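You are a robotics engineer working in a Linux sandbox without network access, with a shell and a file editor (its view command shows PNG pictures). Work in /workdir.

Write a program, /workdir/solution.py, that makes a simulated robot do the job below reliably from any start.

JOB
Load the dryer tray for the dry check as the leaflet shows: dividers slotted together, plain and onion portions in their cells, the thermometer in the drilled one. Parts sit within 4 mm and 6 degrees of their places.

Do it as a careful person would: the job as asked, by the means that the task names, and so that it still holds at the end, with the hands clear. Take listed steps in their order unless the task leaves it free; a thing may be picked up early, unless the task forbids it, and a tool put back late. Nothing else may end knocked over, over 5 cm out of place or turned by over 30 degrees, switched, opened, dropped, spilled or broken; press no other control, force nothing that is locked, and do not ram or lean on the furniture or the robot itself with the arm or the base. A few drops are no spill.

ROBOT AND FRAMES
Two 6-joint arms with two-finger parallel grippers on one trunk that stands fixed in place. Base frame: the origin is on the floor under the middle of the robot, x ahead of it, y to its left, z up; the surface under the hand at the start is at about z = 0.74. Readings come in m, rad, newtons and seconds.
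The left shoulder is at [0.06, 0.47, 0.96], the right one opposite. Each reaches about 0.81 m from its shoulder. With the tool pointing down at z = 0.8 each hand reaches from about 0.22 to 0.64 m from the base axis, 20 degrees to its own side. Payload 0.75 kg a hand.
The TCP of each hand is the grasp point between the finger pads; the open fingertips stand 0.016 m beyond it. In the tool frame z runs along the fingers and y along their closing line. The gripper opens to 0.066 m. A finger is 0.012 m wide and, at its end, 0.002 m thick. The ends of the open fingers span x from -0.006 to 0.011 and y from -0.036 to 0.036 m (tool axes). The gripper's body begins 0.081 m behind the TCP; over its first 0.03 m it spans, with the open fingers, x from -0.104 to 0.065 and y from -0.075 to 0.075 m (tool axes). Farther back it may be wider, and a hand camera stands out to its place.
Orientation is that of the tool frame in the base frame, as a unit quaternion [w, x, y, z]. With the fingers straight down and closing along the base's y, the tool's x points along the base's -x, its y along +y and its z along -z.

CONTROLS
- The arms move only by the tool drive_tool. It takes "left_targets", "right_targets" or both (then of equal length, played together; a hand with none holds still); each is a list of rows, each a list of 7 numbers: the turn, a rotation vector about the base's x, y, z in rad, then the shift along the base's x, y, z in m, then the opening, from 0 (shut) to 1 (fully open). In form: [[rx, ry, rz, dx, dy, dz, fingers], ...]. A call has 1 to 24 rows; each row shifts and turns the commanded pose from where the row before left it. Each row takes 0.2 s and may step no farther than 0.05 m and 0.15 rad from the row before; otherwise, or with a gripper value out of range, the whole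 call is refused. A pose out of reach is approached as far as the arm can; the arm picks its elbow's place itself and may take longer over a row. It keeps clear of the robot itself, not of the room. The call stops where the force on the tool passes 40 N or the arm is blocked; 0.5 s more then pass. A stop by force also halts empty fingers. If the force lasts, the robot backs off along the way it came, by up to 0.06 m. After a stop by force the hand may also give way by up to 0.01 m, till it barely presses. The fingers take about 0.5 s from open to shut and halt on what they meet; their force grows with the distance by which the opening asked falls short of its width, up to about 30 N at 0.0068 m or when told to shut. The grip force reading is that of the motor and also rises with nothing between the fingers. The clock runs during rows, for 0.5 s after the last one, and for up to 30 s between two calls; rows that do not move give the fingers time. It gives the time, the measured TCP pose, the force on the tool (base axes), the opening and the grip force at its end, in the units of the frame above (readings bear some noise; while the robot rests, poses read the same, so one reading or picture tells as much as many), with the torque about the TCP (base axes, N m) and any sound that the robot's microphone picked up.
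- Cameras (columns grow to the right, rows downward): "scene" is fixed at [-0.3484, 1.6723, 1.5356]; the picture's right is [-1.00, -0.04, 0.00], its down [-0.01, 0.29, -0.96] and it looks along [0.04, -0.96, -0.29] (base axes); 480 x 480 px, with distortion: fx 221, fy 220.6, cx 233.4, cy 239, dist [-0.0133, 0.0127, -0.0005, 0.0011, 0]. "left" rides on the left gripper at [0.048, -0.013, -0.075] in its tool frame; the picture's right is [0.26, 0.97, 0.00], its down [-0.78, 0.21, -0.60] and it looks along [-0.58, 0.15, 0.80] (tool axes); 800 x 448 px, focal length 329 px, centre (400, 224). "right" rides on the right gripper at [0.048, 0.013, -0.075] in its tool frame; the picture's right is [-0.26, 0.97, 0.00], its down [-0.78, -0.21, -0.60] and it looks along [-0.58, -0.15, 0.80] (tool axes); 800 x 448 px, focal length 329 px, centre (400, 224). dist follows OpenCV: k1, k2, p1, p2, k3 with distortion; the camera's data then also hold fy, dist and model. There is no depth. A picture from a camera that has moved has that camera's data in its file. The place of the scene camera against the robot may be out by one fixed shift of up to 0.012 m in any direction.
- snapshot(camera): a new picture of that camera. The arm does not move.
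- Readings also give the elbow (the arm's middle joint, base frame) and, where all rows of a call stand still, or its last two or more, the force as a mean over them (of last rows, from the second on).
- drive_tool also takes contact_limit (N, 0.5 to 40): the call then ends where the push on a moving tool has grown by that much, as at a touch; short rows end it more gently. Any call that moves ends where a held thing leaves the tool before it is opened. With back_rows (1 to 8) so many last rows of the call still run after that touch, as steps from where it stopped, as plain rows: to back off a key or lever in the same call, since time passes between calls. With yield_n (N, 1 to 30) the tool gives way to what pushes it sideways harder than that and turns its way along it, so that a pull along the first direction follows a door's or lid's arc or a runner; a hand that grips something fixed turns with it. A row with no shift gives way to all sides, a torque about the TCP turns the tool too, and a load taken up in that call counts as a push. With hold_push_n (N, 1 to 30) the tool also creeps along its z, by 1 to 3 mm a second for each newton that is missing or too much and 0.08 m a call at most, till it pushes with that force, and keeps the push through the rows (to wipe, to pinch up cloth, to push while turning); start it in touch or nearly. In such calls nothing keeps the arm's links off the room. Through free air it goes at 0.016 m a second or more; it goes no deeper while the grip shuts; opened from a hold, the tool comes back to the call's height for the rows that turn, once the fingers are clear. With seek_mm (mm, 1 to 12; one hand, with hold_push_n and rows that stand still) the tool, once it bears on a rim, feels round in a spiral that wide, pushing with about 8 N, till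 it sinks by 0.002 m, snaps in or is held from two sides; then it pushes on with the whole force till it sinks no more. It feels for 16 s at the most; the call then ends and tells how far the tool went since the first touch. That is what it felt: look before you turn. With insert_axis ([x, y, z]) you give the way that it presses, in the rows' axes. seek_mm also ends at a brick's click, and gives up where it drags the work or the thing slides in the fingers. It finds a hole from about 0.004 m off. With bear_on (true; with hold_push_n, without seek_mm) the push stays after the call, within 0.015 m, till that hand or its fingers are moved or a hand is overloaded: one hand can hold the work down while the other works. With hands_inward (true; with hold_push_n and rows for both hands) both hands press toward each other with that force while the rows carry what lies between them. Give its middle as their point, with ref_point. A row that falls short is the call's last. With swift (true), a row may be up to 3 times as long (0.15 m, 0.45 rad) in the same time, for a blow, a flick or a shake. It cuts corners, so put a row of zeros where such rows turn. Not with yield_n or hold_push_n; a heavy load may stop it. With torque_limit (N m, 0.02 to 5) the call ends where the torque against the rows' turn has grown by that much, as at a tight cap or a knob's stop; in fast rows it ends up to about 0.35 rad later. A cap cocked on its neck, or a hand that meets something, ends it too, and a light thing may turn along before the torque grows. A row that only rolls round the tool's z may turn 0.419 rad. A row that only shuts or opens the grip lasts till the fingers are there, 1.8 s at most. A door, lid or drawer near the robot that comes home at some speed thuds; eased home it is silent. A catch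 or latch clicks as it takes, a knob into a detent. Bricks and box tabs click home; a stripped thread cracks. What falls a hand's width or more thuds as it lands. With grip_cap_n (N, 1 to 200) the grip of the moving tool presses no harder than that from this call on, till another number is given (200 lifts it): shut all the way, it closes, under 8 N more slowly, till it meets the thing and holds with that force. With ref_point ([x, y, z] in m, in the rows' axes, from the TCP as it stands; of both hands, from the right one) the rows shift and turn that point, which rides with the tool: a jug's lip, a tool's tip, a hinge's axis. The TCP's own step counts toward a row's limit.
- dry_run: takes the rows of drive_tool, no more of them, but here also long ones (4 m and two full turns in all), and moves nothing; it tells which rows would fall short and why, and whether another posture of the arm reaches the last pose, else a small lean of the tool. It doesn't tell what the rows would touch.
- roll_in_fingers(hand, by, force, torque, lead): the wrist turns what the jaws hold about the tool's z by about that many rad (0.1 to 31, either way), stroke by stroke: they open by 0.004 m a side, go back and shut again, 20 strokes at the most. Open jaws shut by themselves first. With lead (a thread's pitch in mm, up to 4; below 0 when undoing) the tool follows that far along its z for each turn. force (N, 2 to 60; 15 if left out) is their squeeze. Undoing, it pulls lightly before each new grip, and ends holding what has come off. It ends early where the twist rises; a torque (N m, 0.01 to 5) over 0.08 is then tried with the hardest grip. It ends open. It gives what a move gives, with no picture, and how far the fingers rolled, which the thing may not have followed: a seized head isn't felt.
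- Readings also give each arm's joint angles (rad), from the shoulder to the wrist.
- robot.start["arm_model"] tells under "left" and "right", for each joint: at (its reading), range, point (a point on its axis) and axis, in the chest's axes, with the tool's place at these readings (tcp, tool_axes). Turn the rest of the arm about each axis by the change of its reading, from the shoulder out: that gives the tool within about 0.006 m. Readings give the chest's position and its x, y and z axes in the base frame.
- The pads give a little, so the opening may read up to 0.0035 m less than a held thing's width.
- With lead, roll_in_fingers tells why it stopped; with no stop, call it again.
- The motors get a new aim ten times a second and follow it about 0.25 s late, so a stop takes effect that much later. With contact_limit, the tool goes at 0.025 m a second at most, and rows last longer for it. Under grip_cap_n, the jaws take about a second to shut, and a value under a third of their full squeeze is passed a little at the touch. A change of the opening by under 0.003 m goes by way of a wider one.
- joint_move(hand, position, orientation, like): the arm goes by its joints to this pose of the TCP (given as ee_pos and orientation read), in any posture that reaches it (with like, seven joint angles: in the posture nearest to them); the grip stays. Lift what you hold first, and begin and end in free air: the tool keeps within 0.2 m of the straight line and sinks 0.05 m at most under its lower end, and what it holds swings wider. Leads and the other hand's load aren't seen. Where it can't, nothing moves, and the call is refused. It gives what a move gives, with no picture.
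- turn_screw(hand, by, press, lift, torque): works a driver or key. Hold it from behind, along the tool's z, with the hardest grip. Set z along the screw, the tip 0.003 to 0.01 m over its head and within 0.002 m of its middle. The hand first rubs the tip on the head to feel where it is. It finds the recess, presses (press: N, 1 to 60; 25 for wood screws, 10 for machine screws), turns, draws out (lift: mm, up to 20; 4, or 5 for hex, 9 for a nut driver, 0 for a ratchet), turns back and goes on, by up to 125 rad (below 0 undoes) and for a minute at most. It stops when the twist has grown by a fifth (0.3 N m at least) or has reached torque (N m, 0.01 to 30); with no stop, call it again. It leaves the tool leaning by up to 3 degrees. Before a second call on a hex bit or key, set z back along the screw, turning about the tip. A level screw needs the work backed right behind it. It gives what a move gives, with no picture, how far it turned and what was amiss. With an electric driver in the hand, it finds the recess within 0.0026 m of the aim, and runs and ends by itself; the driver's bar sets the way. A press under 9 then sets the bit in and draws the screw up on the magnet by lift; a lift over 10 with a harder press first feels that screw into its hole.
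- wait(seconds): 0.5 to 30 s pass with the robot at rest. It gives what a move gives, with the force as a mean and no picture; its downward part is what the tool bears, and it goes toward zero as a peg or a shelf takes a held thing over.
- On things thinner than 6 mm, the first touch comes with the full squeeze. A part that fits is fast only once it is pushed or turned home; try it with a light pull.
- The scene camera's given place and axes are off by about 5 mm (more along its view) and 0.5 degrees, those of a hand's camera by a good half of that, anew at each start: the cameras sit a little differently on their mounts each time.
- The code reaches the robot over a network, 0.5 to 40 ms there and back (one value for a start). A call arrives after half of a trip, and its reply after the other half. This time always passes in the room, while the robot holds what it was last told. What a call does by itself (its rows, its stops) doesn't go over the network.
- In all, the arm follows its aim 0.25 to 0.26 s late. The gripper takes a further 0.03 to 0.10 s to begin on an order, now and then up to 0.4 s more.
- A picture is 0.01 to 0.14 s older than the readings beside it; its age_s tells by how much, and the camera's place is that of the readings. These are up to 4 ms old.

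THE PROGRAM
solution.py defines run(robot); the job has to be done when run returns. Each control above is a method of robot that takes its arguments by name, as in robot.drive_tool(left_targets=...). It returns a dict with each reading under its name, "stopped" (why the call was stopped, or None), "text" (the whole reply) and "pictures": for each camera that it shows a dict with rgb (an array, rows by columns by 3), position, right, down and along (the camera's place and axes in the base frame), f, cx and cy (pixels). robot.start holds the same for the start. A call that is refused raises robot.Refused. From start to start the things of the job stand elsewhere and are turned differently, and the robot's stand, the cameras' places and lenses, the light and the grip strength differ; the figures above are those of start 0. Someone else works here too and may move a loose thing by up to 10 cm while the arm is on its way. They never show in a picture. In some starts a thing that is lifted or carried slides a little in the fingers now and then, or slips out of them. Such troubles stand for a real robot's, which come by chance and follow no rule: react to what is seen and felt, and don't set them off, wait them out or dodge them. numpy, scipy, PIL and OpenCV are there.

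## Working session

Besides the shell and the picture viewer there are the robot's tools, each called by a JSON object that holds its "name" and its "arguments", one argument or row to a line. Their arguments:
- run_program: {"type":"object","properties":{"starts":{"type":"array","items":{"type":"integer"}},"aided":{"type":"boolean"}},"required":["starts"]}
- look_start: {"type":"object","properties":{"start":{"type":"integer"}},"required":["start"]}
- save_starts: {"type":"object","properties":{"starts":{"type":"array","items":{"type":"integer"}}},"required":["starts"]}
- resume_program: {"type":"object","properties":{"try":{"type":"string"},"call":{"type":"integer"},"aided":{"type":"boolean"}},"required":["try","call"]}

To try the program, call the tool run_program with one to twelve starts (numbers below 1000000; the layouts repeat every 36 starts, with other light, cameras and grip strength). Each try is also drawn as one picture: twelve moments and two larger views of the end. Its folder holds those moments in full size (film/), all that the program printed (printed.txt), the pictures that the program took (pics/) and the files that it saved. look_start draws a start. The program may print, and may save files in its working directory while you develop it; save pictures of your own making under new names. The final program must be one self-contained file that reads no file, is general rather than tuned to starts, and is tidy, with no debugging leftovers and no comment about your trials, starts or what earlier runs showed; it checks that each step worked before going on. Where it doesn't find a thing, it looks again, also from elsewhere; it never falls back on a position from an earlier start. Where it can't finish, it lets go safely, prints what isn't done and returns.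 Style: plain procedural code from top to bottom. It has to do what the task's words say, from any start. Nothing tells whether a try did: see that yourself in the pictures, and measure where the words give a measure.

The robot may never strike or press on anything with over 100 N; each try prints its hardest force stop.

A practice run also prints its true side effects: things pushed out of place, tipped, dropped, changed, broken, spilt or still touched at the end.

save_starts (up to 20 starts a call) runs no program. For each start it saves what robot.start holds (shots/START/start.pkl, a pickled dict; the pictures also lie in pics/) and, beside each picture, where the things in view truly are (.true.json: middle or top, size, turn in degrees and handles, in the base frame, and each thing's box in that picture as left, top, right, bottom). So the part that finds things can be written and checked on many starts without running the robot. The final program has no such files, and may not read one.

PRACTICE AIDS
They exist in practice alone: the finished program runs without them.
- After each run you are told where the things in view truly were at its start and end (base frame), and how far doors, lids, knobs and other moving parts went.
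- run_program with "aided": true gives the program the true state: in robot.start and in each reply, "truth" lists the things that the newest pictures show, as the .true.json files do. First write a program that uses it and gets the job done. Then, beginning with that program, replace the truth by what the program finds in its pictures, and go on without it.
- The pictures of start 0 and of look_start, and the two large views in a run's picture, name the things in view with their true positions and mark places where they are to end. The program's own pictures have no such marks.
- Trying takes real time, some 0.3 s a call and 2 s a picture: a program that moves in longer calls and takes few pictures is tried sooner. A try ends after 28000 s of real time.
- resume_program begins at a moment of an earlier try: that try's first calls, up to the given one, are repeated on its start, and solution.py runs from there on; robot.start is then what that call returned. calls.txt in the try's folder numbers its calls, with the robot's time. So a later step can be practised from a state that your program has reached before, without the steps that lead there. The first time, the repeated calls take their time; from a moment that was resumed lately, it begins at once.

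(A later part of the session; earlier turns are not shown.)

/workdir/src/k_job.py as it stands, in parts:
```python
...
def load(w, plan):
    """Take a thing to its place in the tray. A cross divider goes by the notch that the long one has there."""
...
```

```bash
cd /workdir && cat src/k_job.py src/m_run.py src/z_dev.py src/t_job.py; cat nt.sh
```

```text
# ------------------------------------------------------------------ loading the tray

def cells(*spots):
    """Places for portions in the tray's frame, whose x runs to the robot's right and whose y away from it."""
    return [shift(column * PITCH, row * 0.0468, 0.0035) for column, row in spots]


STEPS = {"long": [shift(z=0.0005)],
         "cross": [flat(x, 0, 0.0005, np.pi / 2) for x in NOTCHES[[2, 1, 3, 0]]],
         "plain": cells((-1, 1), (-1, -1), (-2, 1), (-2, -1)),
         "onion": cells((0, 1), (0, -1), (1, 1), (1, -1), (2, 1)),
         "drilled": cells((2, -1))}
AIMED, ALLOWED = {"long": 0.0016, "cross": 0.0026, "plain": 0.0026, "onion": 0.0026, "drilled": 0.002}, 0.0037
PORTIONS = ("plain", "onion", "drilled")
NEAREST_TRAY, EASY, HARD, MOST_HANDLING = 0.44, 3.0, 5.0, 6
SEATED, LET_SINK = 0.030, 0.004


def lies_at(thing, pose, tolerance=None):
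    """Whether a thing lies at a pose, either way round."""
    local, tolerance = inverse(pose) @ thing.pose, tolerance or thing.tolerance
    angle = np.arccos(min(abs(local[0, 0]), 1))
    return (np.linalg.norm(local[:3, 3]) < tolerance and local[2, 2] > 0.995
            and angle < tolerance / (0.15 if thing.name == "long" else 0.045))


def open_places(w, sort):
    """The places for a sort of thing that are not filled, and the things of that sort that are in none."""
    goals = [w.tray.pose @ place for place in STEPS[sort]]
    things = [thing for thing in w.things if thing.sort == sort]
    return ([goal for goal in goals if not any(lies_at(thing, goal) for thing in things)],
            [thing for thing in things if not any(lies_at(thing, goal) for goal in goals)])


def next_step(w):
    """The sort of thing in the leaflet's first step that is not done."""
    return next((sort for sort in STEPS if open_places(w, sort)[0]), None)


def free_way(w, direction):
    """How far the tray can slide toward the robot (-1) or away from it (1), and the thing that stops it."""
    stops, half = [(np.inf, None)], w.tray.kind.size / 2
    for thing in w.things[2:]:
        along, across, _ = body_points(thing, inverse(w.tray.pose) @ thing.pose).T
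        if not thing.in_tray and max(along.min(), -along.max()) < half[0] + 0.006 and across.mean() * direction > 0:
            stops.append(((across * direction).min() - half[1] - 0.02, thing))
    return min(stops, key=lambda stop: stop[0])


def slide_tray(w, goal):
    w.subject = w.tray
    plan = plan_move(w, w.tray, w.tray.pose, goal)
    if plan is None:
        raise Trouble("the tray's rim is out of reach")
    slide(w, plan)


def free_spots(w, thing, near=None):
    """Level spots where a thing can be put: the nearest to a point first or, without one, beside the tray's way."""
    if thing.name == "long":
        return [w.tray.pose @ shift(0, y, 0.0005) for y in (-0.04, -0.06)]
    around = obstacles(surroundings(w) + boxes_of(other for other in w.things[1:] if other is not thing))
    spots, full_turn = [], 2 * np.pi if thing.name == "thermometer" else np.pi
    for x, y, yaw in itertools.product(np.arange(-0.15, 0.16, 0.025), np.arange(-0.545, 0.55, 0.025),
                                       np.arange(0, full_turn, np.pi / 4)):
        pose = resting(w, thing.name, *(w.board.pose[:2, 3] + (x, y)), yaw)
        level = pose[2, 2] > 0.9999
        if thing.name == "thermometer":
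            pose = pose @ frame(thing.pose[:3, :3], (0, 0, dial_height(np.arccos(thing.pose[2, 2])) - STEM_END))
        points = body_points(thing, pose)
        aside = near is not None or np.abs(points[:, 1] - w.tray.pose[1, 3]).min() > 0.275
        if level and aside and clearance(around, points) > 0.015:
            spots.append(pose)
    return sorted(spots, key=lambda pose: np.linalg.norm(pose[:2, 3] - (thing.pose[:2, 3] if near is None else near)))


def move_on(w, thing, spots, leads_on=lambda spot: True):
    """Carry a thing to the first of these spots that it can be taken to and that leads on. Returns whether one does."""
    if thing.handled > MOST_HANDLING or not plan_move(w, thing, thing.pose):
        return False
    for limit, spot in itertools.product((EASY, 25), spots[:60]):
        plan = plan_move(w, thing, thing.pose, spot, limit)
        if plan and leads_on(spot):
            w.subject = thing
            carry(w, plan, w.tray if over_tray(w, *spot[:2, 3]) else w.board)
            return True
    return False


def put_aside(w, thing):
    if not move_on(w, thing, free_spots(w, thing)):
        raise Trouble(f"the {thing.name} is in the way")


def load(w, plan):
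    """Take a thing to its place in the tray. A cross divider goes by the notch that the long one has there."""
    thing = w.subject = plan.thing
    long = next(other for other in w.things if other.name == "long")
    if thing.in_tray and abs(thing.pose[2, 3] - plan.end[2, 3]) < 0.002 and lies_at(thing, plan.end, 0.015):
        start = inverse(w.tray.pose) @ thing.pose
        slide(w, plan)
        for other in w.things:
            if thing is long and other.name == "cross" and other.in_tray:
                other.pose, other.inspected = long.pose @ inverse(w.tray.pose @ start) @ other.pose, False
                other.tolerance = ROUGHLY
    elif thing.name == "cross":
        level = w.tray.pose @ about(2, np.pi * (long.pose[:3, 0] @ w.tray.pose[:3, 0] < 0)) @ STEPS["long"][0]
        plan.end = long.pose @ inverse(level) @ plan.end
        carry(w, plan, long)
    else:
        carry(w, plan, w.tray)


def inspect(w):
    """Measure all that lies in the tray. What was set down since the last time has to lie close to its place."""
    w.subject = None
    views = survey(w, 0)
    take_stock(w, views)
    for thing in w.things:
        if thing.sort in AIMED:
            thing.tolerance = ALLOWED if thing.inspected else min(AIMED[thing.sort] + 0.0003 * thing.handled, ALLOWED)
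        thing.inspected = True
    note(w, "inspect", views)


def bring_nearer(w, things, goal):
    """Put one of the things where a hand can take it on to the goal, or turn one that no hand can grip."""
    empty = [cell for sort in PORTIONS if things[0].name == "portion" for cell in open_places(w, sort)[0]]
    for thing in things:
        if move_on(w, thing, empty + free_spots(w, thing), lambda spot: plan_move(w, thing, spot, goal)):
            return
    for thing in things:
        push = thing.name == "portion" and not thing.in_tray and plan_push(w, thing)
        if push:
            w.subject = thing
            push_round(w, push)
            return
    raise Trouble(f"no {things[0].sort} one can be brought to its place")


def advance(w, sort):
    """Bring one thing to its place or, failing that, do something that makes it possible."""
    goals, things = open_places(w, sort)
    if not things:
        raise Trouble(f"no {sort} one is left")
    strays = [thing for thing in things if thing.in_tray]
    goal = goals[0]
    if strays:
        things = strays[:1]
        goal = next((goal for goal in goals if lies_at(things[0], goal, 0.03)), goal)
    plans = [plan_move(w, thing, thing.pose, goal) for thing in things]
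    plan = min(filter(None, plans), key=lambda plan: plan.cost - 10 * plan.thing.pose[0, 3], default=None)
    gap, blocker = free_way(w, -1)
    wanted = w.tray.pose[0, 3] - NEAREST_TRAY
    note(w, "plan", sort, plan, gap, wanted)
    cost = plan.cost if plan else np.inf
    if cost > EASY and min(gap, wanted) > 0.02:
        slide_tray(w, shift(-min(gap, wanted)) @ w.tray.pose)
    elif cost > HARD and wanted > 0.02 and blocker.name == "portion" and move_on(w, blocker, free_spots(w, blocker)):
        return
    elif plan:
        load(w, plan)
    elif not (wanted > 0.02 and move_on(w, blocker, free_spots(w, blocker))):
        bring_nearer(w, things, goal)


def stand_thermometer(w):
    """Bring the thermometer a step nearer to standing in the drilled portion, or see that it does."""
    drilled, thing, w.subject = the(w, "drilled"), the(w, "thermometer"), None
    goal = shift(*place_of(drilled.pose, (0, 0, SEATED)))
    if thing and np.linalg.norm(thing.pose[:3, 3] - goal[:3, 3]) < 0.03:
        refit(w, look_around(w, goal[:3, 3], 1.0, 0.17), thing, PLACED)
        note(w, "found", thing, step_between(goal, thing.pose))
        if thing.seen > 0.28:
            w.finished = np.linalg.norm(thing.pose[:3, 3] - goal[:3, 3]) < 0.0065 and thing.pose[2, 2] > 0.98
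            if w.finished:
                return
            upright = nudged(thing.pose, np.r_[goal[:3, 3] - thing.pose[:3, 3], np.cross(thing.pose[:3, 2], UP)])
            plan = plan_entry(w, thing, shift(z=LET_SINK) @ upright)
            drilled.inspected = False
            carry(w, plan, drilled)
            return
    thing = seek_thermometer(w)
    offer, entry = plan_offer(w, thing, thing.pose), plan_entry(w, thing, shift(z=LET_SINK) @ goal)
    note(w, "offer", offer and offer.cost, entry and entry.cost)
    if offer:
        drilled.inspected = False
        carry(w, offer, drilled, entry)
    elif not move_on(w, thing, free_spots(w, thing, (w.tray.pose[0, 3] - 0.18, np.clip(thing.pose[1, 3], 0, 0.35))),
                     lambda spot: plan_offer(w, thing, spot)):
        raise Trouble("the thermometer is out of reach")


def recover(w):
    """After a trouble: let go, and find the thing again that was being handled."""
    withdraw(w)
    thing, w.subject, w.troubled, w.finished = w.subject, None, False, False
    if thing is None or thing.name == "thermometer":
        return
    if thing is w.tray:
        w.surveys += 1
        views = survey(w, w.surveys)
        move_to(w, w.tray, find_tray(w, views).pose)
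        refit(w, views, w.tray, LYING, (0.015, 0.008, 0.004, 0.002, 0.001))
        take_stock(w, views)
    else:
        find_again(w, thing)


# ------------------------------------------------------------------ the job

MOST_STEPS, MOST_TROUBLES = 120, 16


def get_bearings(w):
    """Survey the table, calibrate the arms, and find the things."""
    views = survey(w, w.surveys)
    w.surveys += 1
    calibrate(w, views)
    take_stock(w, views)
    w.home = w.tray.pose
    find_thermometer(w, odd_spots(w, views, 3))


def tray_astray(w):
    """Whether the tray stands off the place where it was found; the more tries, the more is let pass."""
    corners = CORNERS * w.tray.kind.size
    return np.abs(place_of(w.tray.pose, corners) - place_of(w.home, corners))[:, :2].max() > 0.001 * (1 + w.returns)


def return_tray(w):
    gap, blocker = free_way(w, 1)
    if blocker and gap + 0.015 < w.home[0, 3] - w.tray.pose[0, 3]:
        put_aside(w, blocker)
    else:
        w.returns += 1
        slide_tray(w, w.home)


def work(w):
    """Do the next thing that the job needs."""
    if w.troubled:
        return recover(w)
    if w.home is None:
        return get_bearings(w)
    if missing(w):
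        return find_again(w)
    sort = next_step(w)
    unchecked = {thing.name for thing in w.things if thing.name in COUNTS and thing.in_tray and not thing.inspected}
    if unchecked and sort is None or unchecked - {"portion"} and sort not in COUNTS:
        return inspect(w)
    if sort:
        return advance(w, sort)
    if tray_astray(w):
        return return_tray(w)
    return stand_thermometer(w)


def left_undone(w):
    if w.home is None:
        return ["everything, as the tray was not found"]
    undone = [f"{len(open_places(w, sort)[0])} {sort} {'divider' if sort in COUNTS else 'portion'}(s) not in place"
              for sort in STEPS if open_places(w, sort)[0]]
    return undone + ["the tray not back in its place"] * bool(tray_astray(w)) + ["the thermometer not seen standing in its hole"]


def run(robot):
    w = SimpleNamespace(robot=robot, arms={hand: new_arm(hand, robot.start) for hand in HANDS}, things=[], home=None,
                        subject=None, surveys=0, returns=0, troubled=False, finished=False)
    if RESUME:  # dev
        w = resume(robot, RESUME)  # dev
    troubles = 0
    for _ in range(MOST_STEPS):
        checkpoint(w)  # dev
        try:
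            work(w)
        except (Trouble, robot.Refused) as trouble:
            print("Trouble:", trouble)
            note(w, "TROUBLE", str(trouble))
            w.troubled, troubles = True, troubles + 1
        if w.finished or troubles >= MOST_TROUBLES:
            break
    try:
        withdraw(w)
        park_others(w, [])
    except (Trouble, robot.Refused) as trouble:
        print("The hands are not parked:", trouble)
    print("The tray is loaded." if w.finished else "Not done: " + "; ".join(left_undone(w)) + ".")


# ---- dev harness
import pickle as _pickle, time as _time, traceback as _tb
class Spy:
    def __init__(s,robot):
        s._r=robot; s.start=robot.start; s.Refused=robot.Refused; s.log=[('start',{},robot.start)]; s.t0=_time.time(); s.truth=robot.start.get('truth'); s.n=0; s.marks=0; s.last=robot.start; s.out=open('notes.txt','w')
    def __getattr__(s,name):
        f=getattr(s._r,name)
        def g(**kw):
            r=f(**kw); s.n+=1
            if 'left_ee_pos' in r: s.last=r
            if r.get('truth'): s.truth=r['truth']
            s.log.append((name,kw,{k:v for k,v in r.items() if k!='pictures'})); return r
        return g
    def save(s):
        _pickle.dump(s.log,open('log.pkl','wb')); print('calls',s.n,'pictures',sum(l[0]=='snapshot' for l in s.log),'real s',round(_time.time()-s.t0),'cpu',round(_time.process_time()))
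np.set_printoptions(precision=1,suppress=True,linewidth=200)
def mm(step): return ' '.join('%.1f'%v for v in np.r_[step[:3]*1000,np.degrees(step[3:])])
_NAMES={'long':'long','cross':'cross','portion':'portion','tray':'dryer tray','thermometer':'button thermom'}
def true_of(w,thing):
    T=[x for x in (w.robot.truth or []) if _NAMES[thing.name] in x['name']]
    x=min(T,key=lambda x:np.linalg.norm(np.array(x['centre'])-where(w,thing)[:3,3]),default=None)
    return x if x and np.linalg.norm(np.array(x['centre'])-where(w,thing)[:3,3])<0.11 else None
def desc(p):
    if p is None: return 'none'
    return ' '.join('%s lean%d off%d yaw%d'%(h,round(np.degrees(np.arcsin(np.clip(-g[2,0],-1,1)))),place_of(g,(0,0,.01))[0]*1000,np.degrees(yaw_of(p.end@g@about(1,np.pi)))) for h,g in p.grips.items())+' cost %.1f from %s'%(p.cost,mm(p.thing.pose[:3,3]))
def checkpoint(w):
    r,m=w.robot,getattr(w,'measured',None);w.robot=w.measured=None
    _pickle.dump(w,open('cp_%d.pkl'%r.n,'wb'));w.robot,w.measured=r,m
    print(r.n,'checkpoint',file=r.out,flush=True)
def resume(robot,path):
    w=_pickle.load(open(path,'rb'));w.robot=robot;robot.n=int(path.split('cp_')[1][:-4])
    for t in w.things: t.kind=KINDS[t.name]
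    return w
def keep(w,tag,data):
    r,m=w.robot,getattr(w,'measured',None);w.robot=w.measured=None
    _pickle.dump((w,data),open('k_%d_%s.pkl'%(r.n,tag),'wb'));w.robot,w.measured=r,m
def mark_thermo(w,view,P,name):
    cam=camera_in(view);pts,_,vis=thermometer_outline(cam[:3,3],P[None,:3,3],P[None,:3,2]);px=pixels_of(view.arm,cam,pts[0][vis[0]])[0]
    im=np.ascontiguousarray(view.rgb[:,:,::-1])
    for p in np.clip(px,-999,1999): cv2.circle(im,tuple(np.round(p*16).astype(int)),14,(0,0,255),-1,cv2.LINE_AA,4)
    im=np.ascontiguousarray(im[::-1,::-1]);cv2.putText(im,name[1:7],(5,20),0,0.7,(255,255,255),2);cv2.imwrite(name,im)
def note(w,what,thing=None,v=None,*more):
    R=w.robot;t=''
    if R is None or not hasattr(R,'out'): return
    if what=='plan': print(R.n,'== plan',thing,desc(v),'gap %.3f wanted %.3f'%more,file=R.out,flush=True);return
    if what=='inspect':
        keep(w,'inspect',(w.tray,[SimpleNamespace(**{**v.__dict__,'colours':None}) for v in thing],R.truth));print(R.n,'inspect tray-home',mm(step_between(w.home,w.tray.pose)),'%.2f'%w.tray.seen,file=R.out)
        tr=true_of(w,w.tray)
        for t in w.things:
            if t.in_tray and t.sort in STEPS:
                b=inverse(w.tray.pose)@t.pose;g=min(STEPS[t.sort],key=lambda g:np.linalg.norm(g[:3,3]-b[:3,3]));x=true_of(w,t);s=''
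                if x and tr and np.linalg.norm(np.array(x['centre'])-t.pose[:3,3])<.02: s='true '+mm((inverse(flat(*tr['centre'],np.radians(tr['yaw'])))@flat(*x['centre'],0))[:3,3]-g[:3,3])
                print('  ',t.sort,mm(g[:2,3]),'off',mm(b[:3,3]-g[:3,3]),'y%.1f'%((np.degrees(yaw_of(b)-yaw_of(g))+90)%180-90),'%.2f/%.2f'%(t.seen,t.ends_seen),'ok' if lies_at(t,w.tray.pose@g) else 'BAD',s,file=R.out,flush=True)
        return
    if what=='spot':
        keep(w,'spot',(w.tray,[SimpleNamespace(**{**x.__dict__,'colours':None}) for x in thing],R.truth));tr=[x for x in R.truth or [] if 'button' in x['name']]
        print(R.n,'spot',mm(v),'->',mm(more[0][:3,3]),'tilt %.0f'%np.degrees(np.arccos(more[0][2,2])),' '.join('%.2f/%.2f'%r[:2] for r in w.results),*[(x['centre'],x['tilt']) for x in tr],file=R.out,flush=True)
        for j,x in enumerate(thing): mark_thermo(w,x,more[0],f'm{R.n:04d}_{j}.jpg')
        return
    if getattr(thing,'name','')=='thermometer' and what=='placed': print(R.n,'placed thermo',mm(v),file=R.out,flush=True);return
    if getattr(thing,'name','')=='thermometer' and what in('before','held','placed','found'):
        vs=[f.view for f in w.measured];keep(w,what,(thing,[SimpleNamespace(**{**x.__dict__,'colours':None}) for x in vs],R.truth));P=where(w,thing)
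        for j,x in enumerate(vs): mark_thermo(w,x,P,f'm{R.n:04d}_{j}.jpg')
        print(R.n,what,'thermo','' if v is None else mm(v),'seen %.2f'%thing.seen,'at',mm(P[:3,3]),'tilt %.1f'%np.degrees(np.arccos(P[2,2])),*[(x['centre'],x['tilt']) for x in R.truth or [] if 'button' in x['name']],file=R.out,flush=True);return
    if not hasattr(thing,'name'): print(R.n,what,thing if thing is not None else '',v if v is not None else '',*more,file=R.out,flush=True);return
    if what in('before','held','placed','slid to','found'):
        if what!='found' or len(w.measured)<60: keep(w,what.split()[0],(thing,[SimpleNamespace(**{**v.__dict__,'colours':None}) for v in {id(f.view):f.view for f in w.measured}.values()],R.truth))
        ims={}
        for f in w.measured:
            im=ims.setdefault(id(f.view),np.ascontiguousarray(f.view.rgb[:,:,::-1]))
            for a,b,c in zip(f.pixels,f.normals*(f.gaps/f.scale)[:,None],f.clear): cv2.line(im,tuple(np.round(a*16).astype(int)),tuple(np.round((a+b*3*c)*16).astype(int)),(0,255,255) if c else (0,0,255),1,cv2.LINE_AA,4)
        for j,im in enumerate(list(ims.values())[:3]):
            im=np.ascontiguousarray(im[::-1,::-1]);cv2.putText(im,f'{R.n} {what} {thing.name}',(5,20),0,0.7,(255,255,255),2);cv2.imwrite(f'm{R.n:04d}_{j}.jpg',im)
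        t='seen %.2f/%.2f n%d'%(thing.seen,thing.ends_seen,thing.shown)
        if thing.name=='portion' and what in('before','found'): t+=' %s %.2f %.2f q%.0f'%(thing.sort,*getattr(thing,'features',(0,0)),thing.sighting)
        x,tr=true_of(w,thing),true_of(w,w.tray)
        if x and tr:
            a=inverse(flat(*tr['centre'],np.radians(tr['yaw'])))@flat(*x['centre'],np.radians(x['yaw']));b=inverse(w.tray.pose)@where(w,thing)
            if thing is w.tray: a=flat(*tr['centre'],np.radians(tr['yaw']));b=thing.pose
            t+=" | true %.0f %.0f %.0f y%.0f t%s est-true %s y%.1f"%(*a[:3,3]*1000,np.degrees(yaw_of(a)),x['tilt'],mm(b[:3,3]-a[:3,3]),(np.degrees(yaw_of(b)-yaw_of(a))+90)%180-90)
    if what in('shut',): t='w '+' '.join('%.1f'%(a.width*1000) for a in w.arms.values())
    print(R.n,what,thing.name,'' if v is None else mm(v),t,*['%.2f'%x for x in more],file=R.out,flush=True)
RESUME=None
_run=run
def run(robot):
    robot=Spy(robot)
    try: _run(robot)
    except Exception: _tb.print_exc()
    finally: robot.save()
#!/bin/sh
# compact notes
grep -v -E "checkpoint|aslant|level|^[0-9]+ (down|entry|shut|things)" runs/$1*/notes.txt | sed -e 's/ 0\.0/ 0/g; s/ -0\.0/ 0/g; s/est-true/e/; s/seen //; s/| true/|/' | cut -c1-140
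```

```bash
cd /workdir && cp -r src src_bak4 && python - <<'E'
import json,glob
for s in range(36):
    f=glob.glob(f'shots/{s}/**/*scene*.true.json',recursive=True)
    T=json.load(open(f[0]))
    T=T if isinstance(T,list) else T.get('things',T)
    d={t['name']:t for t in T}
    tr=[t for t in T if 'dryer tray' in t['name']][0]
    b=[t for t in T if 'board' in t['name']]
    print(s,tr['centre'],[ (x['centre'],x['yaw']) for x in b])
E
cat ks.py | head -80
```

```text
0 [0.579, -0.03, 0.758] []
1 [0.579, 0.02, 0.758] []
2 [0.536, 0.027, 0.758] []
3 [0.579, 0.07, 0.758] []
4 [0.578, 0.02, 0.758] []
5 [0.529, 0.02, 0.758] []
6 [0.629, 0.07, 0.758] []
7 [0.579, 0.07, 0.758] []
8 [0.529, 0.02, 0.758] []
9 [0.528, 0.12, 0.758] []
10 [0.536, 0.024, 0.758] []
11 [0.578, -0.03, 0.758] []
12 [0.579, 0.07, 0.758] []
13 [0.529, 0.07, 0.758] []
14 [0.629, 0.12, 0.758] []
15 [0.628, 0.07, 0.758] []
16 [0.529, 0.07, 0.758] []
17 [0.528, 0.027, 0.758] []
18 [0.578, 0.07, 0.758] [([0.503, 0.07, 0.744], -90.0)]
19 [0.529, 0.02, 0.758] []
20 [0.536, 0.028, 0.758] []
21 [0.579, -0.03, 0.758] []
22 [0.529, 0.07, 0.758] []
23 [0.579, -0.03, 0.758] []
24 [0.579, -0.03, 0.758] []
25 [0.529, -0.03, 0.758] []
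26 [0.579, 0.02, 0.758] []
27 [0.579, -0.03, 0.758] []
28 [0.528, 0.02, 0.758] []
29 [0.578, 0.07, 0.758] []
30 [0.529, 0.02, 0.758] []
31 [0.528, 0.02, 0.758] [([0.453, 0.02, 0.744], -90.0)]
32 [0.528, 0.02, 0.758] []
33 [0.579, -0.03, 0.758] []
34 [0.578, -0.03, 0.758] []
35 [0.579, -0.08, 0.758] []
# kinematic simulation of the job loop
from off import *
st=pickle.load(open('shots/0/start.pkl','rb'));STEPS={k:list(v) for k,v in S.STEPS.items()}
def build(s):
    T=truth(s);w=NS(robot=None,arms={h:S.new_arm(h,st) for h in S.HANDS},things=[],subject=None,surveys=0,returns=0,troubled=False,finished=False)
    tr=[x for x in T if 'tray' in x['name']][0]['centre']
    w.board=S.new_thing('board',S.flat(tr[0]-.076,tr[1],.744,-np.pi/2));w.tray=S.new_thing('tray',S.flat(tr[0],tr[1],.7585,-np.pi/2));w.things=[w.board,w.tray];w.home=w.tray.pose
    for x in T:
        for k in('long','cross','portion'):
            if k in x['name'] and not any(t.name==k and np.linalg.norm(t.pose[:2,3]-x['centre'][:2])<.02 for t in w.things) and S.missing(w).get(k):
                t=S.new_thing(k,S.resting(w,k,*x['centre'][:2],np.radians(x['yaw'])));w.things.append(t)
                if k=='portion': t.sort=x['name'].split()[0]
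    w.things.append(S.new_thing('stand',S.shift(tr[0]+.057,tr[1]+.36,.761)))
    for k in STEPS: S.STEPS[k]=STEPS[k][:sum(t.sort==k for t in w.things)]
    return w
out=[]
def tag(plan):
    h,g=next(iter(plan.grips.items()));return plan.thing.sort[0]+(h[0].upper() if len(plan.grips)==1 else '')+('%.0f'%plan.cost if plan.cost>2.5 else '')
def carry(w,plan,base,onward=None):
    t=plan.thing;t.pose=plan.end;t.in_tray=S.over_tray(w,*t.pose[:2,3])
    ok=any(S.lies_at(t,w.tray.pose@p) for p in S.STEPS.get(t.sort,[]))
    out.append(tag(plan)+('' if ok else '>(%.2f,%.2f)'%tuple(t.pose[:2,3])))
def slide(w,plan):
    out.append('[%s %+.0f]'%(tag(plan),1000*(plan.end[0,3]-plan.thing.pose[0,3])));S.move_to(w,plan.thing,plan.end)
def fin(w): w.finished=True
S.carry,S.slide,S.stand_thermometer=carry,slide,fin
def push(w,plan):
    t=plan.thing;h,g=next(iter(plan.grips.items()));P=g
    t.pose=S.resting(w,t.name,*plan.end[:2,3],S.yaw_of(plan.end));out.append('{push %s ->%.3f %.3f y%.0f lean%.0f tip %s}'%(tag(plan),*t.pose[:2,3],np.degrees(S.yaw_of(t.pose)),np.degrees(np.arccos(-P[2,2])),S.place_of(g,(0,0,.016))))
S.push_round=push
if __name__=='__main__':
  miss=S.missing
  for s in map(int,sys.argv[1:]) if sys.argv[1:] else range(36):
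    S.missing=miss;w=build(s);out.clear();t0=time.time();S.missing=lambda w:{}
    try:
        for _ in range(40):
            S.work(w)
            if w.finished: break
        else: out.append('LOOP')
    except S.Trouble as e:
        out.append('STUCK '+str(e)+' '+str([(t.pose[:2,3].round(3).tolist(),round(np.degrees(S.yaw_of(t.pose)))) for t in S.open_places(w,S.next_step(w))[1]] if S.next_step(w) else ''))
    print(s,w.home[:2,3],' '.join(out),'%.0fs'%(time.time()-t0),flush=True)
```

```bash
cd /workdir && ls runs | tail -14; grep -n "TROUBLE" runs/02[89]*/notes.txt | cut -c1-170 | awk -F: '{k=$1 $3; sub(/[0-9]+ TROUBLE/,"",k); if(c[k]++<2) print}' | head -50; cat off.py
```

```text
027_start27
027_start3
028_start14
028_start30
028_start37
028_start53
029_start14
029_start30
029_start39
029_start42
029_start43
029_start47
029_start51
029_start63
runs/028_start30/notes.txt:139:344 TROUBLE the portion is not where it was 
runs/028_start30/notes.txt:234:523 TROUBLE cannot find every cross 
runs/028_start30/notes.txt:267:583 TROUBLE cannot find every cross 
runs/028_start53/notes.txt:58:155 TROUBLE the cross is not where it was 
runs/029_start14/notes.txt:84:215 TROUBLE a move was stopped: stopped in row 1 (left hand): the force on the tool passed its limit at 40 N (the readings are from after th
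runs/029_start14/notes.txt:233:575 TROUBLE the portion sits badly in the fingers 
runs/029_start14/notes.txt:367:864 TROUBLE the tray is not where it was 
runs/029_start14/notes.txt:371:905 TROUBLE the tray is not where it was 
runs/029_start30/notes.txt:280:663 TROUBLE the thermometer is not in the fingers 
runs/029_start39/notes.txt:36:105 TROUBLE the cross is not where it was 
runs/029_start42/notes.txt:248:562 TROUBLE the tray is not where it was 
runs/029_start42/notes.txt:252:603 TROUBLE the tray is not where it was 
runs/029_start42/notes.txt:349:728 TROUBLE a move was stopped: stopped in row 13 (left hand): the arm was blocked; the commanded pose is now the measured one 
runs/029_start42/notes.txt:418:849 TROUBLE the fingers are held up on their way to the portion 
runs/029_start42/notes.txt:427:866 TROUBLE the fingers are held up on their way to the portion 
runs/029_start42/notes.txt:429:867 TROUBLE a move was stopped: stopped in row 1 (left hand): the force on the tool passed its limit at 42 N (the readings are from after t
runs/029_start42/notes.txt:471:949 TROUBLE the portion is not where it was 
runs/029_start43/notes.txt:47:129 TROUBLE the cross is not where it was 
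runs/029_start43/notes.txt:122:327 TROUBLE the cross is not where it was 
runs/029_start47/notes.txt:152:357 TROUBLE the portion is not where it was 
runs/029_start51/notes.txt:133:319 TROUBLE no plain one can be brought to its place 
runs/029_start51/notes.txt:140:326 TROUBLE no plain one can be brought to its place 
import pickle,sys,glob,json,time,numpy as np,cv2
import solution as S
np.set_printoptions(precision=3,suppress=True,linewidth=200)
from types import SimpleNamespace as NS
def load(run,upto=None):
    L=pickle.load(open(glob.glob(f'runs/{run}*')[0]+'/log.pkl','rb'));st=L[0][2]
    w=NS(arms={h:S.new_arm(h,st) for h in S.HANDS},things=[]);views=[]
    for i,(name,kw,r) in enumerate(L[1:upto]):
        if name=='snapshot':
            if kw['camera']=='scene': continue
            w.robot=NS(snapshot=lambda camera:r);views.append(S.look(w,kw['camera']));views[-1].call=i+1
        elif 'left_ee_pos' in r:
            for a in w.arms.values(): S.read_arm(a,r)
    return w,views,L
def truth(start):
    T={}
    for s in(start%36,start%36+36,start%36+72):
        for f in glob.glob(f'shots/{s}/pics/*.true.json'):
            j=json.load(open(f))
            for t in (j if isinstance(j,list) else j['things']): T[(t['name'],tuple(np.round(t['centre'],2)))]=t
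    return list(T.values())
def draw(w,view,measured=(),things=None):
    im=np.ascontiguousarray(view.rgb[:,:,::-1]);m=S.clear_of_fingers(view)
    cv2.drawContours(im,cv2.findContours(m,cv2.RETR_LIST,cv2.CHAIN_APPROX_NONE)[0],-1,(255,0,255),1)
    for f in measured:
        if f.view is view:
            for a,n,d in zip(f.pixels,f.normals,f.gaps/f.scale):
                cv2.line(im,tuple(np.round(a*16).astype(int)),tuple(np.round((a+n*d*3)*16).astype(int)),(0,255,255),1,cv2.LINE_AA,4)
    return im[::-1,::-1]
def sheet(ims,cols,sc,out='v/m.png'):
    ims=[cv2.resize(np.ascontiguousarray(i),None,fx=sc,fy=sc,interpolation=cv2.INTER_AREA if sc<1 else cv2.INTER_CUBIC) for i in ims]
    while len(ims)%cols: ims.append(np.zeros_like(ims[0]))
    cv2.imwrite(out,np.vstack([np.hstack(ims[i:i+cols]) for i in range(0,len(ims),cols)]))
def compare(w,T,verbose=True):
    out=[]
    for t in w.things:
        c=[x for x in T if t.name in x['name']]
        if not c: continue
        x=min(c,key=lambda x:np.linalg.norm(np.array(x['centre'])-t.pose[:3,3]))
        d=(t.pose[:3,3]-x['centre'])*1000;dy=(np.degrees(S.yaw_of(t.pose))-x['yaw']+90)%180-90
        out.append(np.r_[d,dy])
        if verbose: print(f"{x['name'][:14]:14}",d,round(dy,1),'tilt',round(np.degrees(np.arccos(min(1,t.pose[2,2])))),x['tilt'],'seen %.2f'%t.seen,'score %.2f'%getattr(t,'score',0))
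    return np.array(out)
def cal(run):
    w,views,fingers=pickle.load(open(f'v/cal_{run}.pkl','rb'))
    for t in w.things+fingers: t.kind=S.KINDS[t.name]
    return w,views,fingers
def gauge(w,T):
    "pose G with estimate = G @ truth, from the dividers"
    A=[];B=[]
    for t in w.things:
        if t.name in('long','cross'):
            x=min((x for x in T if t.name in x['name']),key=lambda x:np.linalg.norm(np.array(x['centre'])-t.pose[:3,3]))
            if np.linalg.norm(np.array(x['centre'])-t.pose[:3,3])<0.015:
                P=S.flat(*x['centre'],np.radians(x['yaw']))
                e=np.array([[-.08,0,0],[.08,0,0]])*(3 if t.name=='long' else 1)
                a=S.place_of(P,e);b=S.place_of(t.pose,e)
                if np.linalg.norm(a[0]-b[0])>.05:b=b[::-1]
                A+=list(a);B+=list(b)
    A=np.array(A)[:,:2];B=np.array(B)[:,:2];a=A-A.mean(0);b=B-B.mean(0)
    th=np.arctan2((a[:,0]*b[:,1]-a[:,1]*b[:,0]).sum(),(a*b).sum());G=S.about(2,th);G[:2,3]=B.mean(0)-G[:2,:2]@A.mean(0)
    return G
def crop(w,view,pose,size,px=300,pad=1.25,edges=True):
    cam=S.camera_in(view);P=S.place_of(pose,S.CORNERS*size);p,d=S.pixels_of(view.arm,cam,P)
    if d.min()<0.03 or (np.abs(p.mean(0)-view.arm.centre)>view.arm.centre-10).any(): return None
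    c=(p.min(0)+p.max(0))/2;r=(p.max(0)-p.min(0)).max()/2*pad;k=px/2/r
    M=np.array([[-k,0,px/2+k*c[0]],[0,-k,px/2+k*c[1]]])
    im=cv2.warpAffine(np.ascontiguousarray(view.rgb[:,:,::-1]),M,(px,px),flags=cv2.INTER_CUBIC)
    im=np.uint8(255*(im/255.)**0.75)
    q=np.int32((p@M[:,:2].T+M[:,2])*16)
    if edges:
      for i in range(8):
        for j in(1,2,4):
            if not i&j: cv2.line(im,tuple(q[i]),tuple(q[i|j]),(0,255,255),1,cv2.LINE_AA,4)
    return im,r
```

```bash
cd /workdir && grep -h -E " held (portion|cross)" runs/02[89]*/notes.txt | awk '{ if (($4>4||$4<-4||$6>3||$6<-3||$8>6||$8<-6)) print}' | cut -c1-130 | head -40; echo; grep -h -E " held (portion|cross)" runs/02[89]*/notes.txt | awk '{split($11,a,"/"); print $3, int(a[1]*10)/10}' | sort | uniq -c; sed -n 222,236p runs/029_start14/notes.txt | cut -c1-170; ls runs/029_start14/k_57*
```

```text
275 held portion 0.9 0.4 3.5 0.0 3.1 0.2 seen 0.75/0.59 n67 | true -197 -44 29 y0 t3 est-true 0.9 -2.3 1.0 y-0.4
373 held portion 3.0 0.0 4.0 -0.2 2.8 -0.1 seen 0.85/0.87 n55 | true 2 48 29 y-179 t2 est-true -0.6 -0.1 0.5 y-0.5
390 held portion 1.9 -0.0 3.6 -0.0 3.8 0.1 seen 0.65/0.61 n55 | true 2 -44 28 y180 t3 est-true 0.1 -1.1 1.8 y0.2
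237 held cross -2.5 0.8 3.3 -0.1 1.3 0.1 seen 0.67/0.90 n144 | true -148 -4 28 y91 t2 est-true 0.2 1.4 -1.8 y-0.3
439 held portion 1.9 0.4 7.3 0.1 4.0 0.1 seen 0.76/0.74 n67 | true -200 -50 21 y1 t2 est-true 1.1 0.5 0.8 y-0.9
571 held portion -1.4 -0.1 -2.4 -0.0 -10.5 -0.1 seen 0.21/0.33 n56 | true 0 -46 11 y180 t9 est-true -0.7 -0.9 25.0 y0.8
571 held portion 2.3 0.0 3.2 -0.0 11.5 -0.0 seen 0.00/0.07 n40 | true 0 -46 11 y180 t9 est-true -0.0 -1.1 18.3 y0.7
571 held portion -12.9 -0.0 -0.5 -0.0 -0.6 0.0 seen 0.18/0.32 n45 | true 0 -46 11 y180 t9 est-true -11.3 -1.3 29.1 y0.7
571 held portion -13.8 -0.0 -3.9 0.0 -11.6 0.0 seen 0.02/0.06 n56 | true 0 -46 11 y180 t9 est-true -10.3 -1.2 32.5 y0.6
571 held portion -7.6 0.0 4.3 -0.0 12.9 0.0 seen 0.03/0.14 n30 | true 0 -46 11 y180 t9 est-true -8.8 -1.4 22.3 y0.7
571 held portion 12.0 0.0 0.7 -0.0 1.8 0.1 seen 0.28/0.52 n49 | true 0 -46 11 y180 t9 est-true 10.2 -1.3 15.7 y0.6
571 held portion 8.9 0.0 -3.8 -0.0 -11.2 0.1 seen 0.27/0.50 n51 | true 0 -46 11 y180 t9 est-true 9.9 -1.4 21.1 y0.6
571 held portion 17.6 -0.2 7.8 -0.0 16.8 0.2 seen 0.51/0.52 n44 | true 0 -46 11 y180 t9 est-true 11.9 -1.4 6.7 y0.6
315 held portion 1.2 -0.2 -1.7 -0.0 -9.7 -0.1 seen 0.32/0.46 n60 | true 3 45 22 y-179 t12 est-true 1.4 -0.4 9.6 y-1.0
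315 held portion 5.6 0.1 6.3 -0.3 11.8 -0.3 seen 0.80/0.71 n51 | true 3 45 22 y-179 t12 est-true 2.1 -0.9 0.5 y-0.6

      4 cross 0.5
     19 cross 0.6
     17 cross 0.7
     16 cross 0.8
      4 portion 0
      1 portion 0.1
      3 portion 0.2
      1 portion 0.3
      1 portion 0.4
      1 portion 0.5
      2 portion 0.6
     25 portion 0.7
     74 portion 0.8
     13 portion 0.9
566 down again portion 3.4 0.5 2.2 
567 shut portion 3.7 0.7 2.4 w 66.1 56.7
571 held portion 0.6 0.1 1.3 -0.0 1.0 0.0 seen 0.04/0.12 n41 | true 0 -46 11 y180 t9 est-true -1.0 -1.0 20.8 y0.6
571 held portion -1.4 -0.1 -2.4 -0.0 -10.5 -0.1 seen 0.21/0.33 n56 | true 0 -46 11 y180 t9 est-true -0.7 -0.9 25.0 y0.8
571 held portion 2.3 0.0 3.2 -0.0 11.5 -0.0 seen 0.00/0.07 n40 | true 0 -46 11 y180 t9 est-true -0.0 -1.1 18.3 y0.7
571 held portion -12.9 -0.0 -0.5 -0.0 -0.6 0.0 seen 0.18/0.32 n45 | true 0 -46 11 y180 t9 est-true -11.3 -1.3 29.1 y0.7
571 held portion -13.8 -0.0 -3.9 0.0 -11.6 0.0 seen 0.02/0.06 n56 | true 0 -46 11 y180 t9 est-true -10.3 -1.2 32.5 y0.6
571 held portion -7.6 0.0 4.3 -0.0 12.9 0.0 seen 0.03/0.14 n30 | true 0 -46 11 y180 t9 est-true -8.8 -1.4 22.3 y0.7
571 held portion 12.0 0.0 0.7 -0.0 1.8 0.1 seen 0.28/0.52 n49 | true 0 -46 11 y180 t9 est-true 10.2 -1.3 15.7 y0.6
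571 held portion 8.9 0.0 -3.8 -0.0 -11.2 0.1 seen 0.27/0.50 n51 | true 0 -46 11 y180 t9 est-true 9.9 -1.4 21.1 y0.6
571 held portion 17.6 -0.2 7.8 -0.0 16.8 0.2 seen 0.51/0.52 n44 | true 0 -46 11 y180 t9 est-true 11.9 -1.4 6.7 y0.6
575 TROUBLE the portion sits badly in the fingers 
575 checkpoint
584 aslant portion 1.2 -0.2 -16.7 1.5 1.7 -0.2  0.98
584 level portion 1.4 -0.1 -17.3 -0.5 1.0 -0.5  0.98
runs/029_start14/k_571_held.pkl
```

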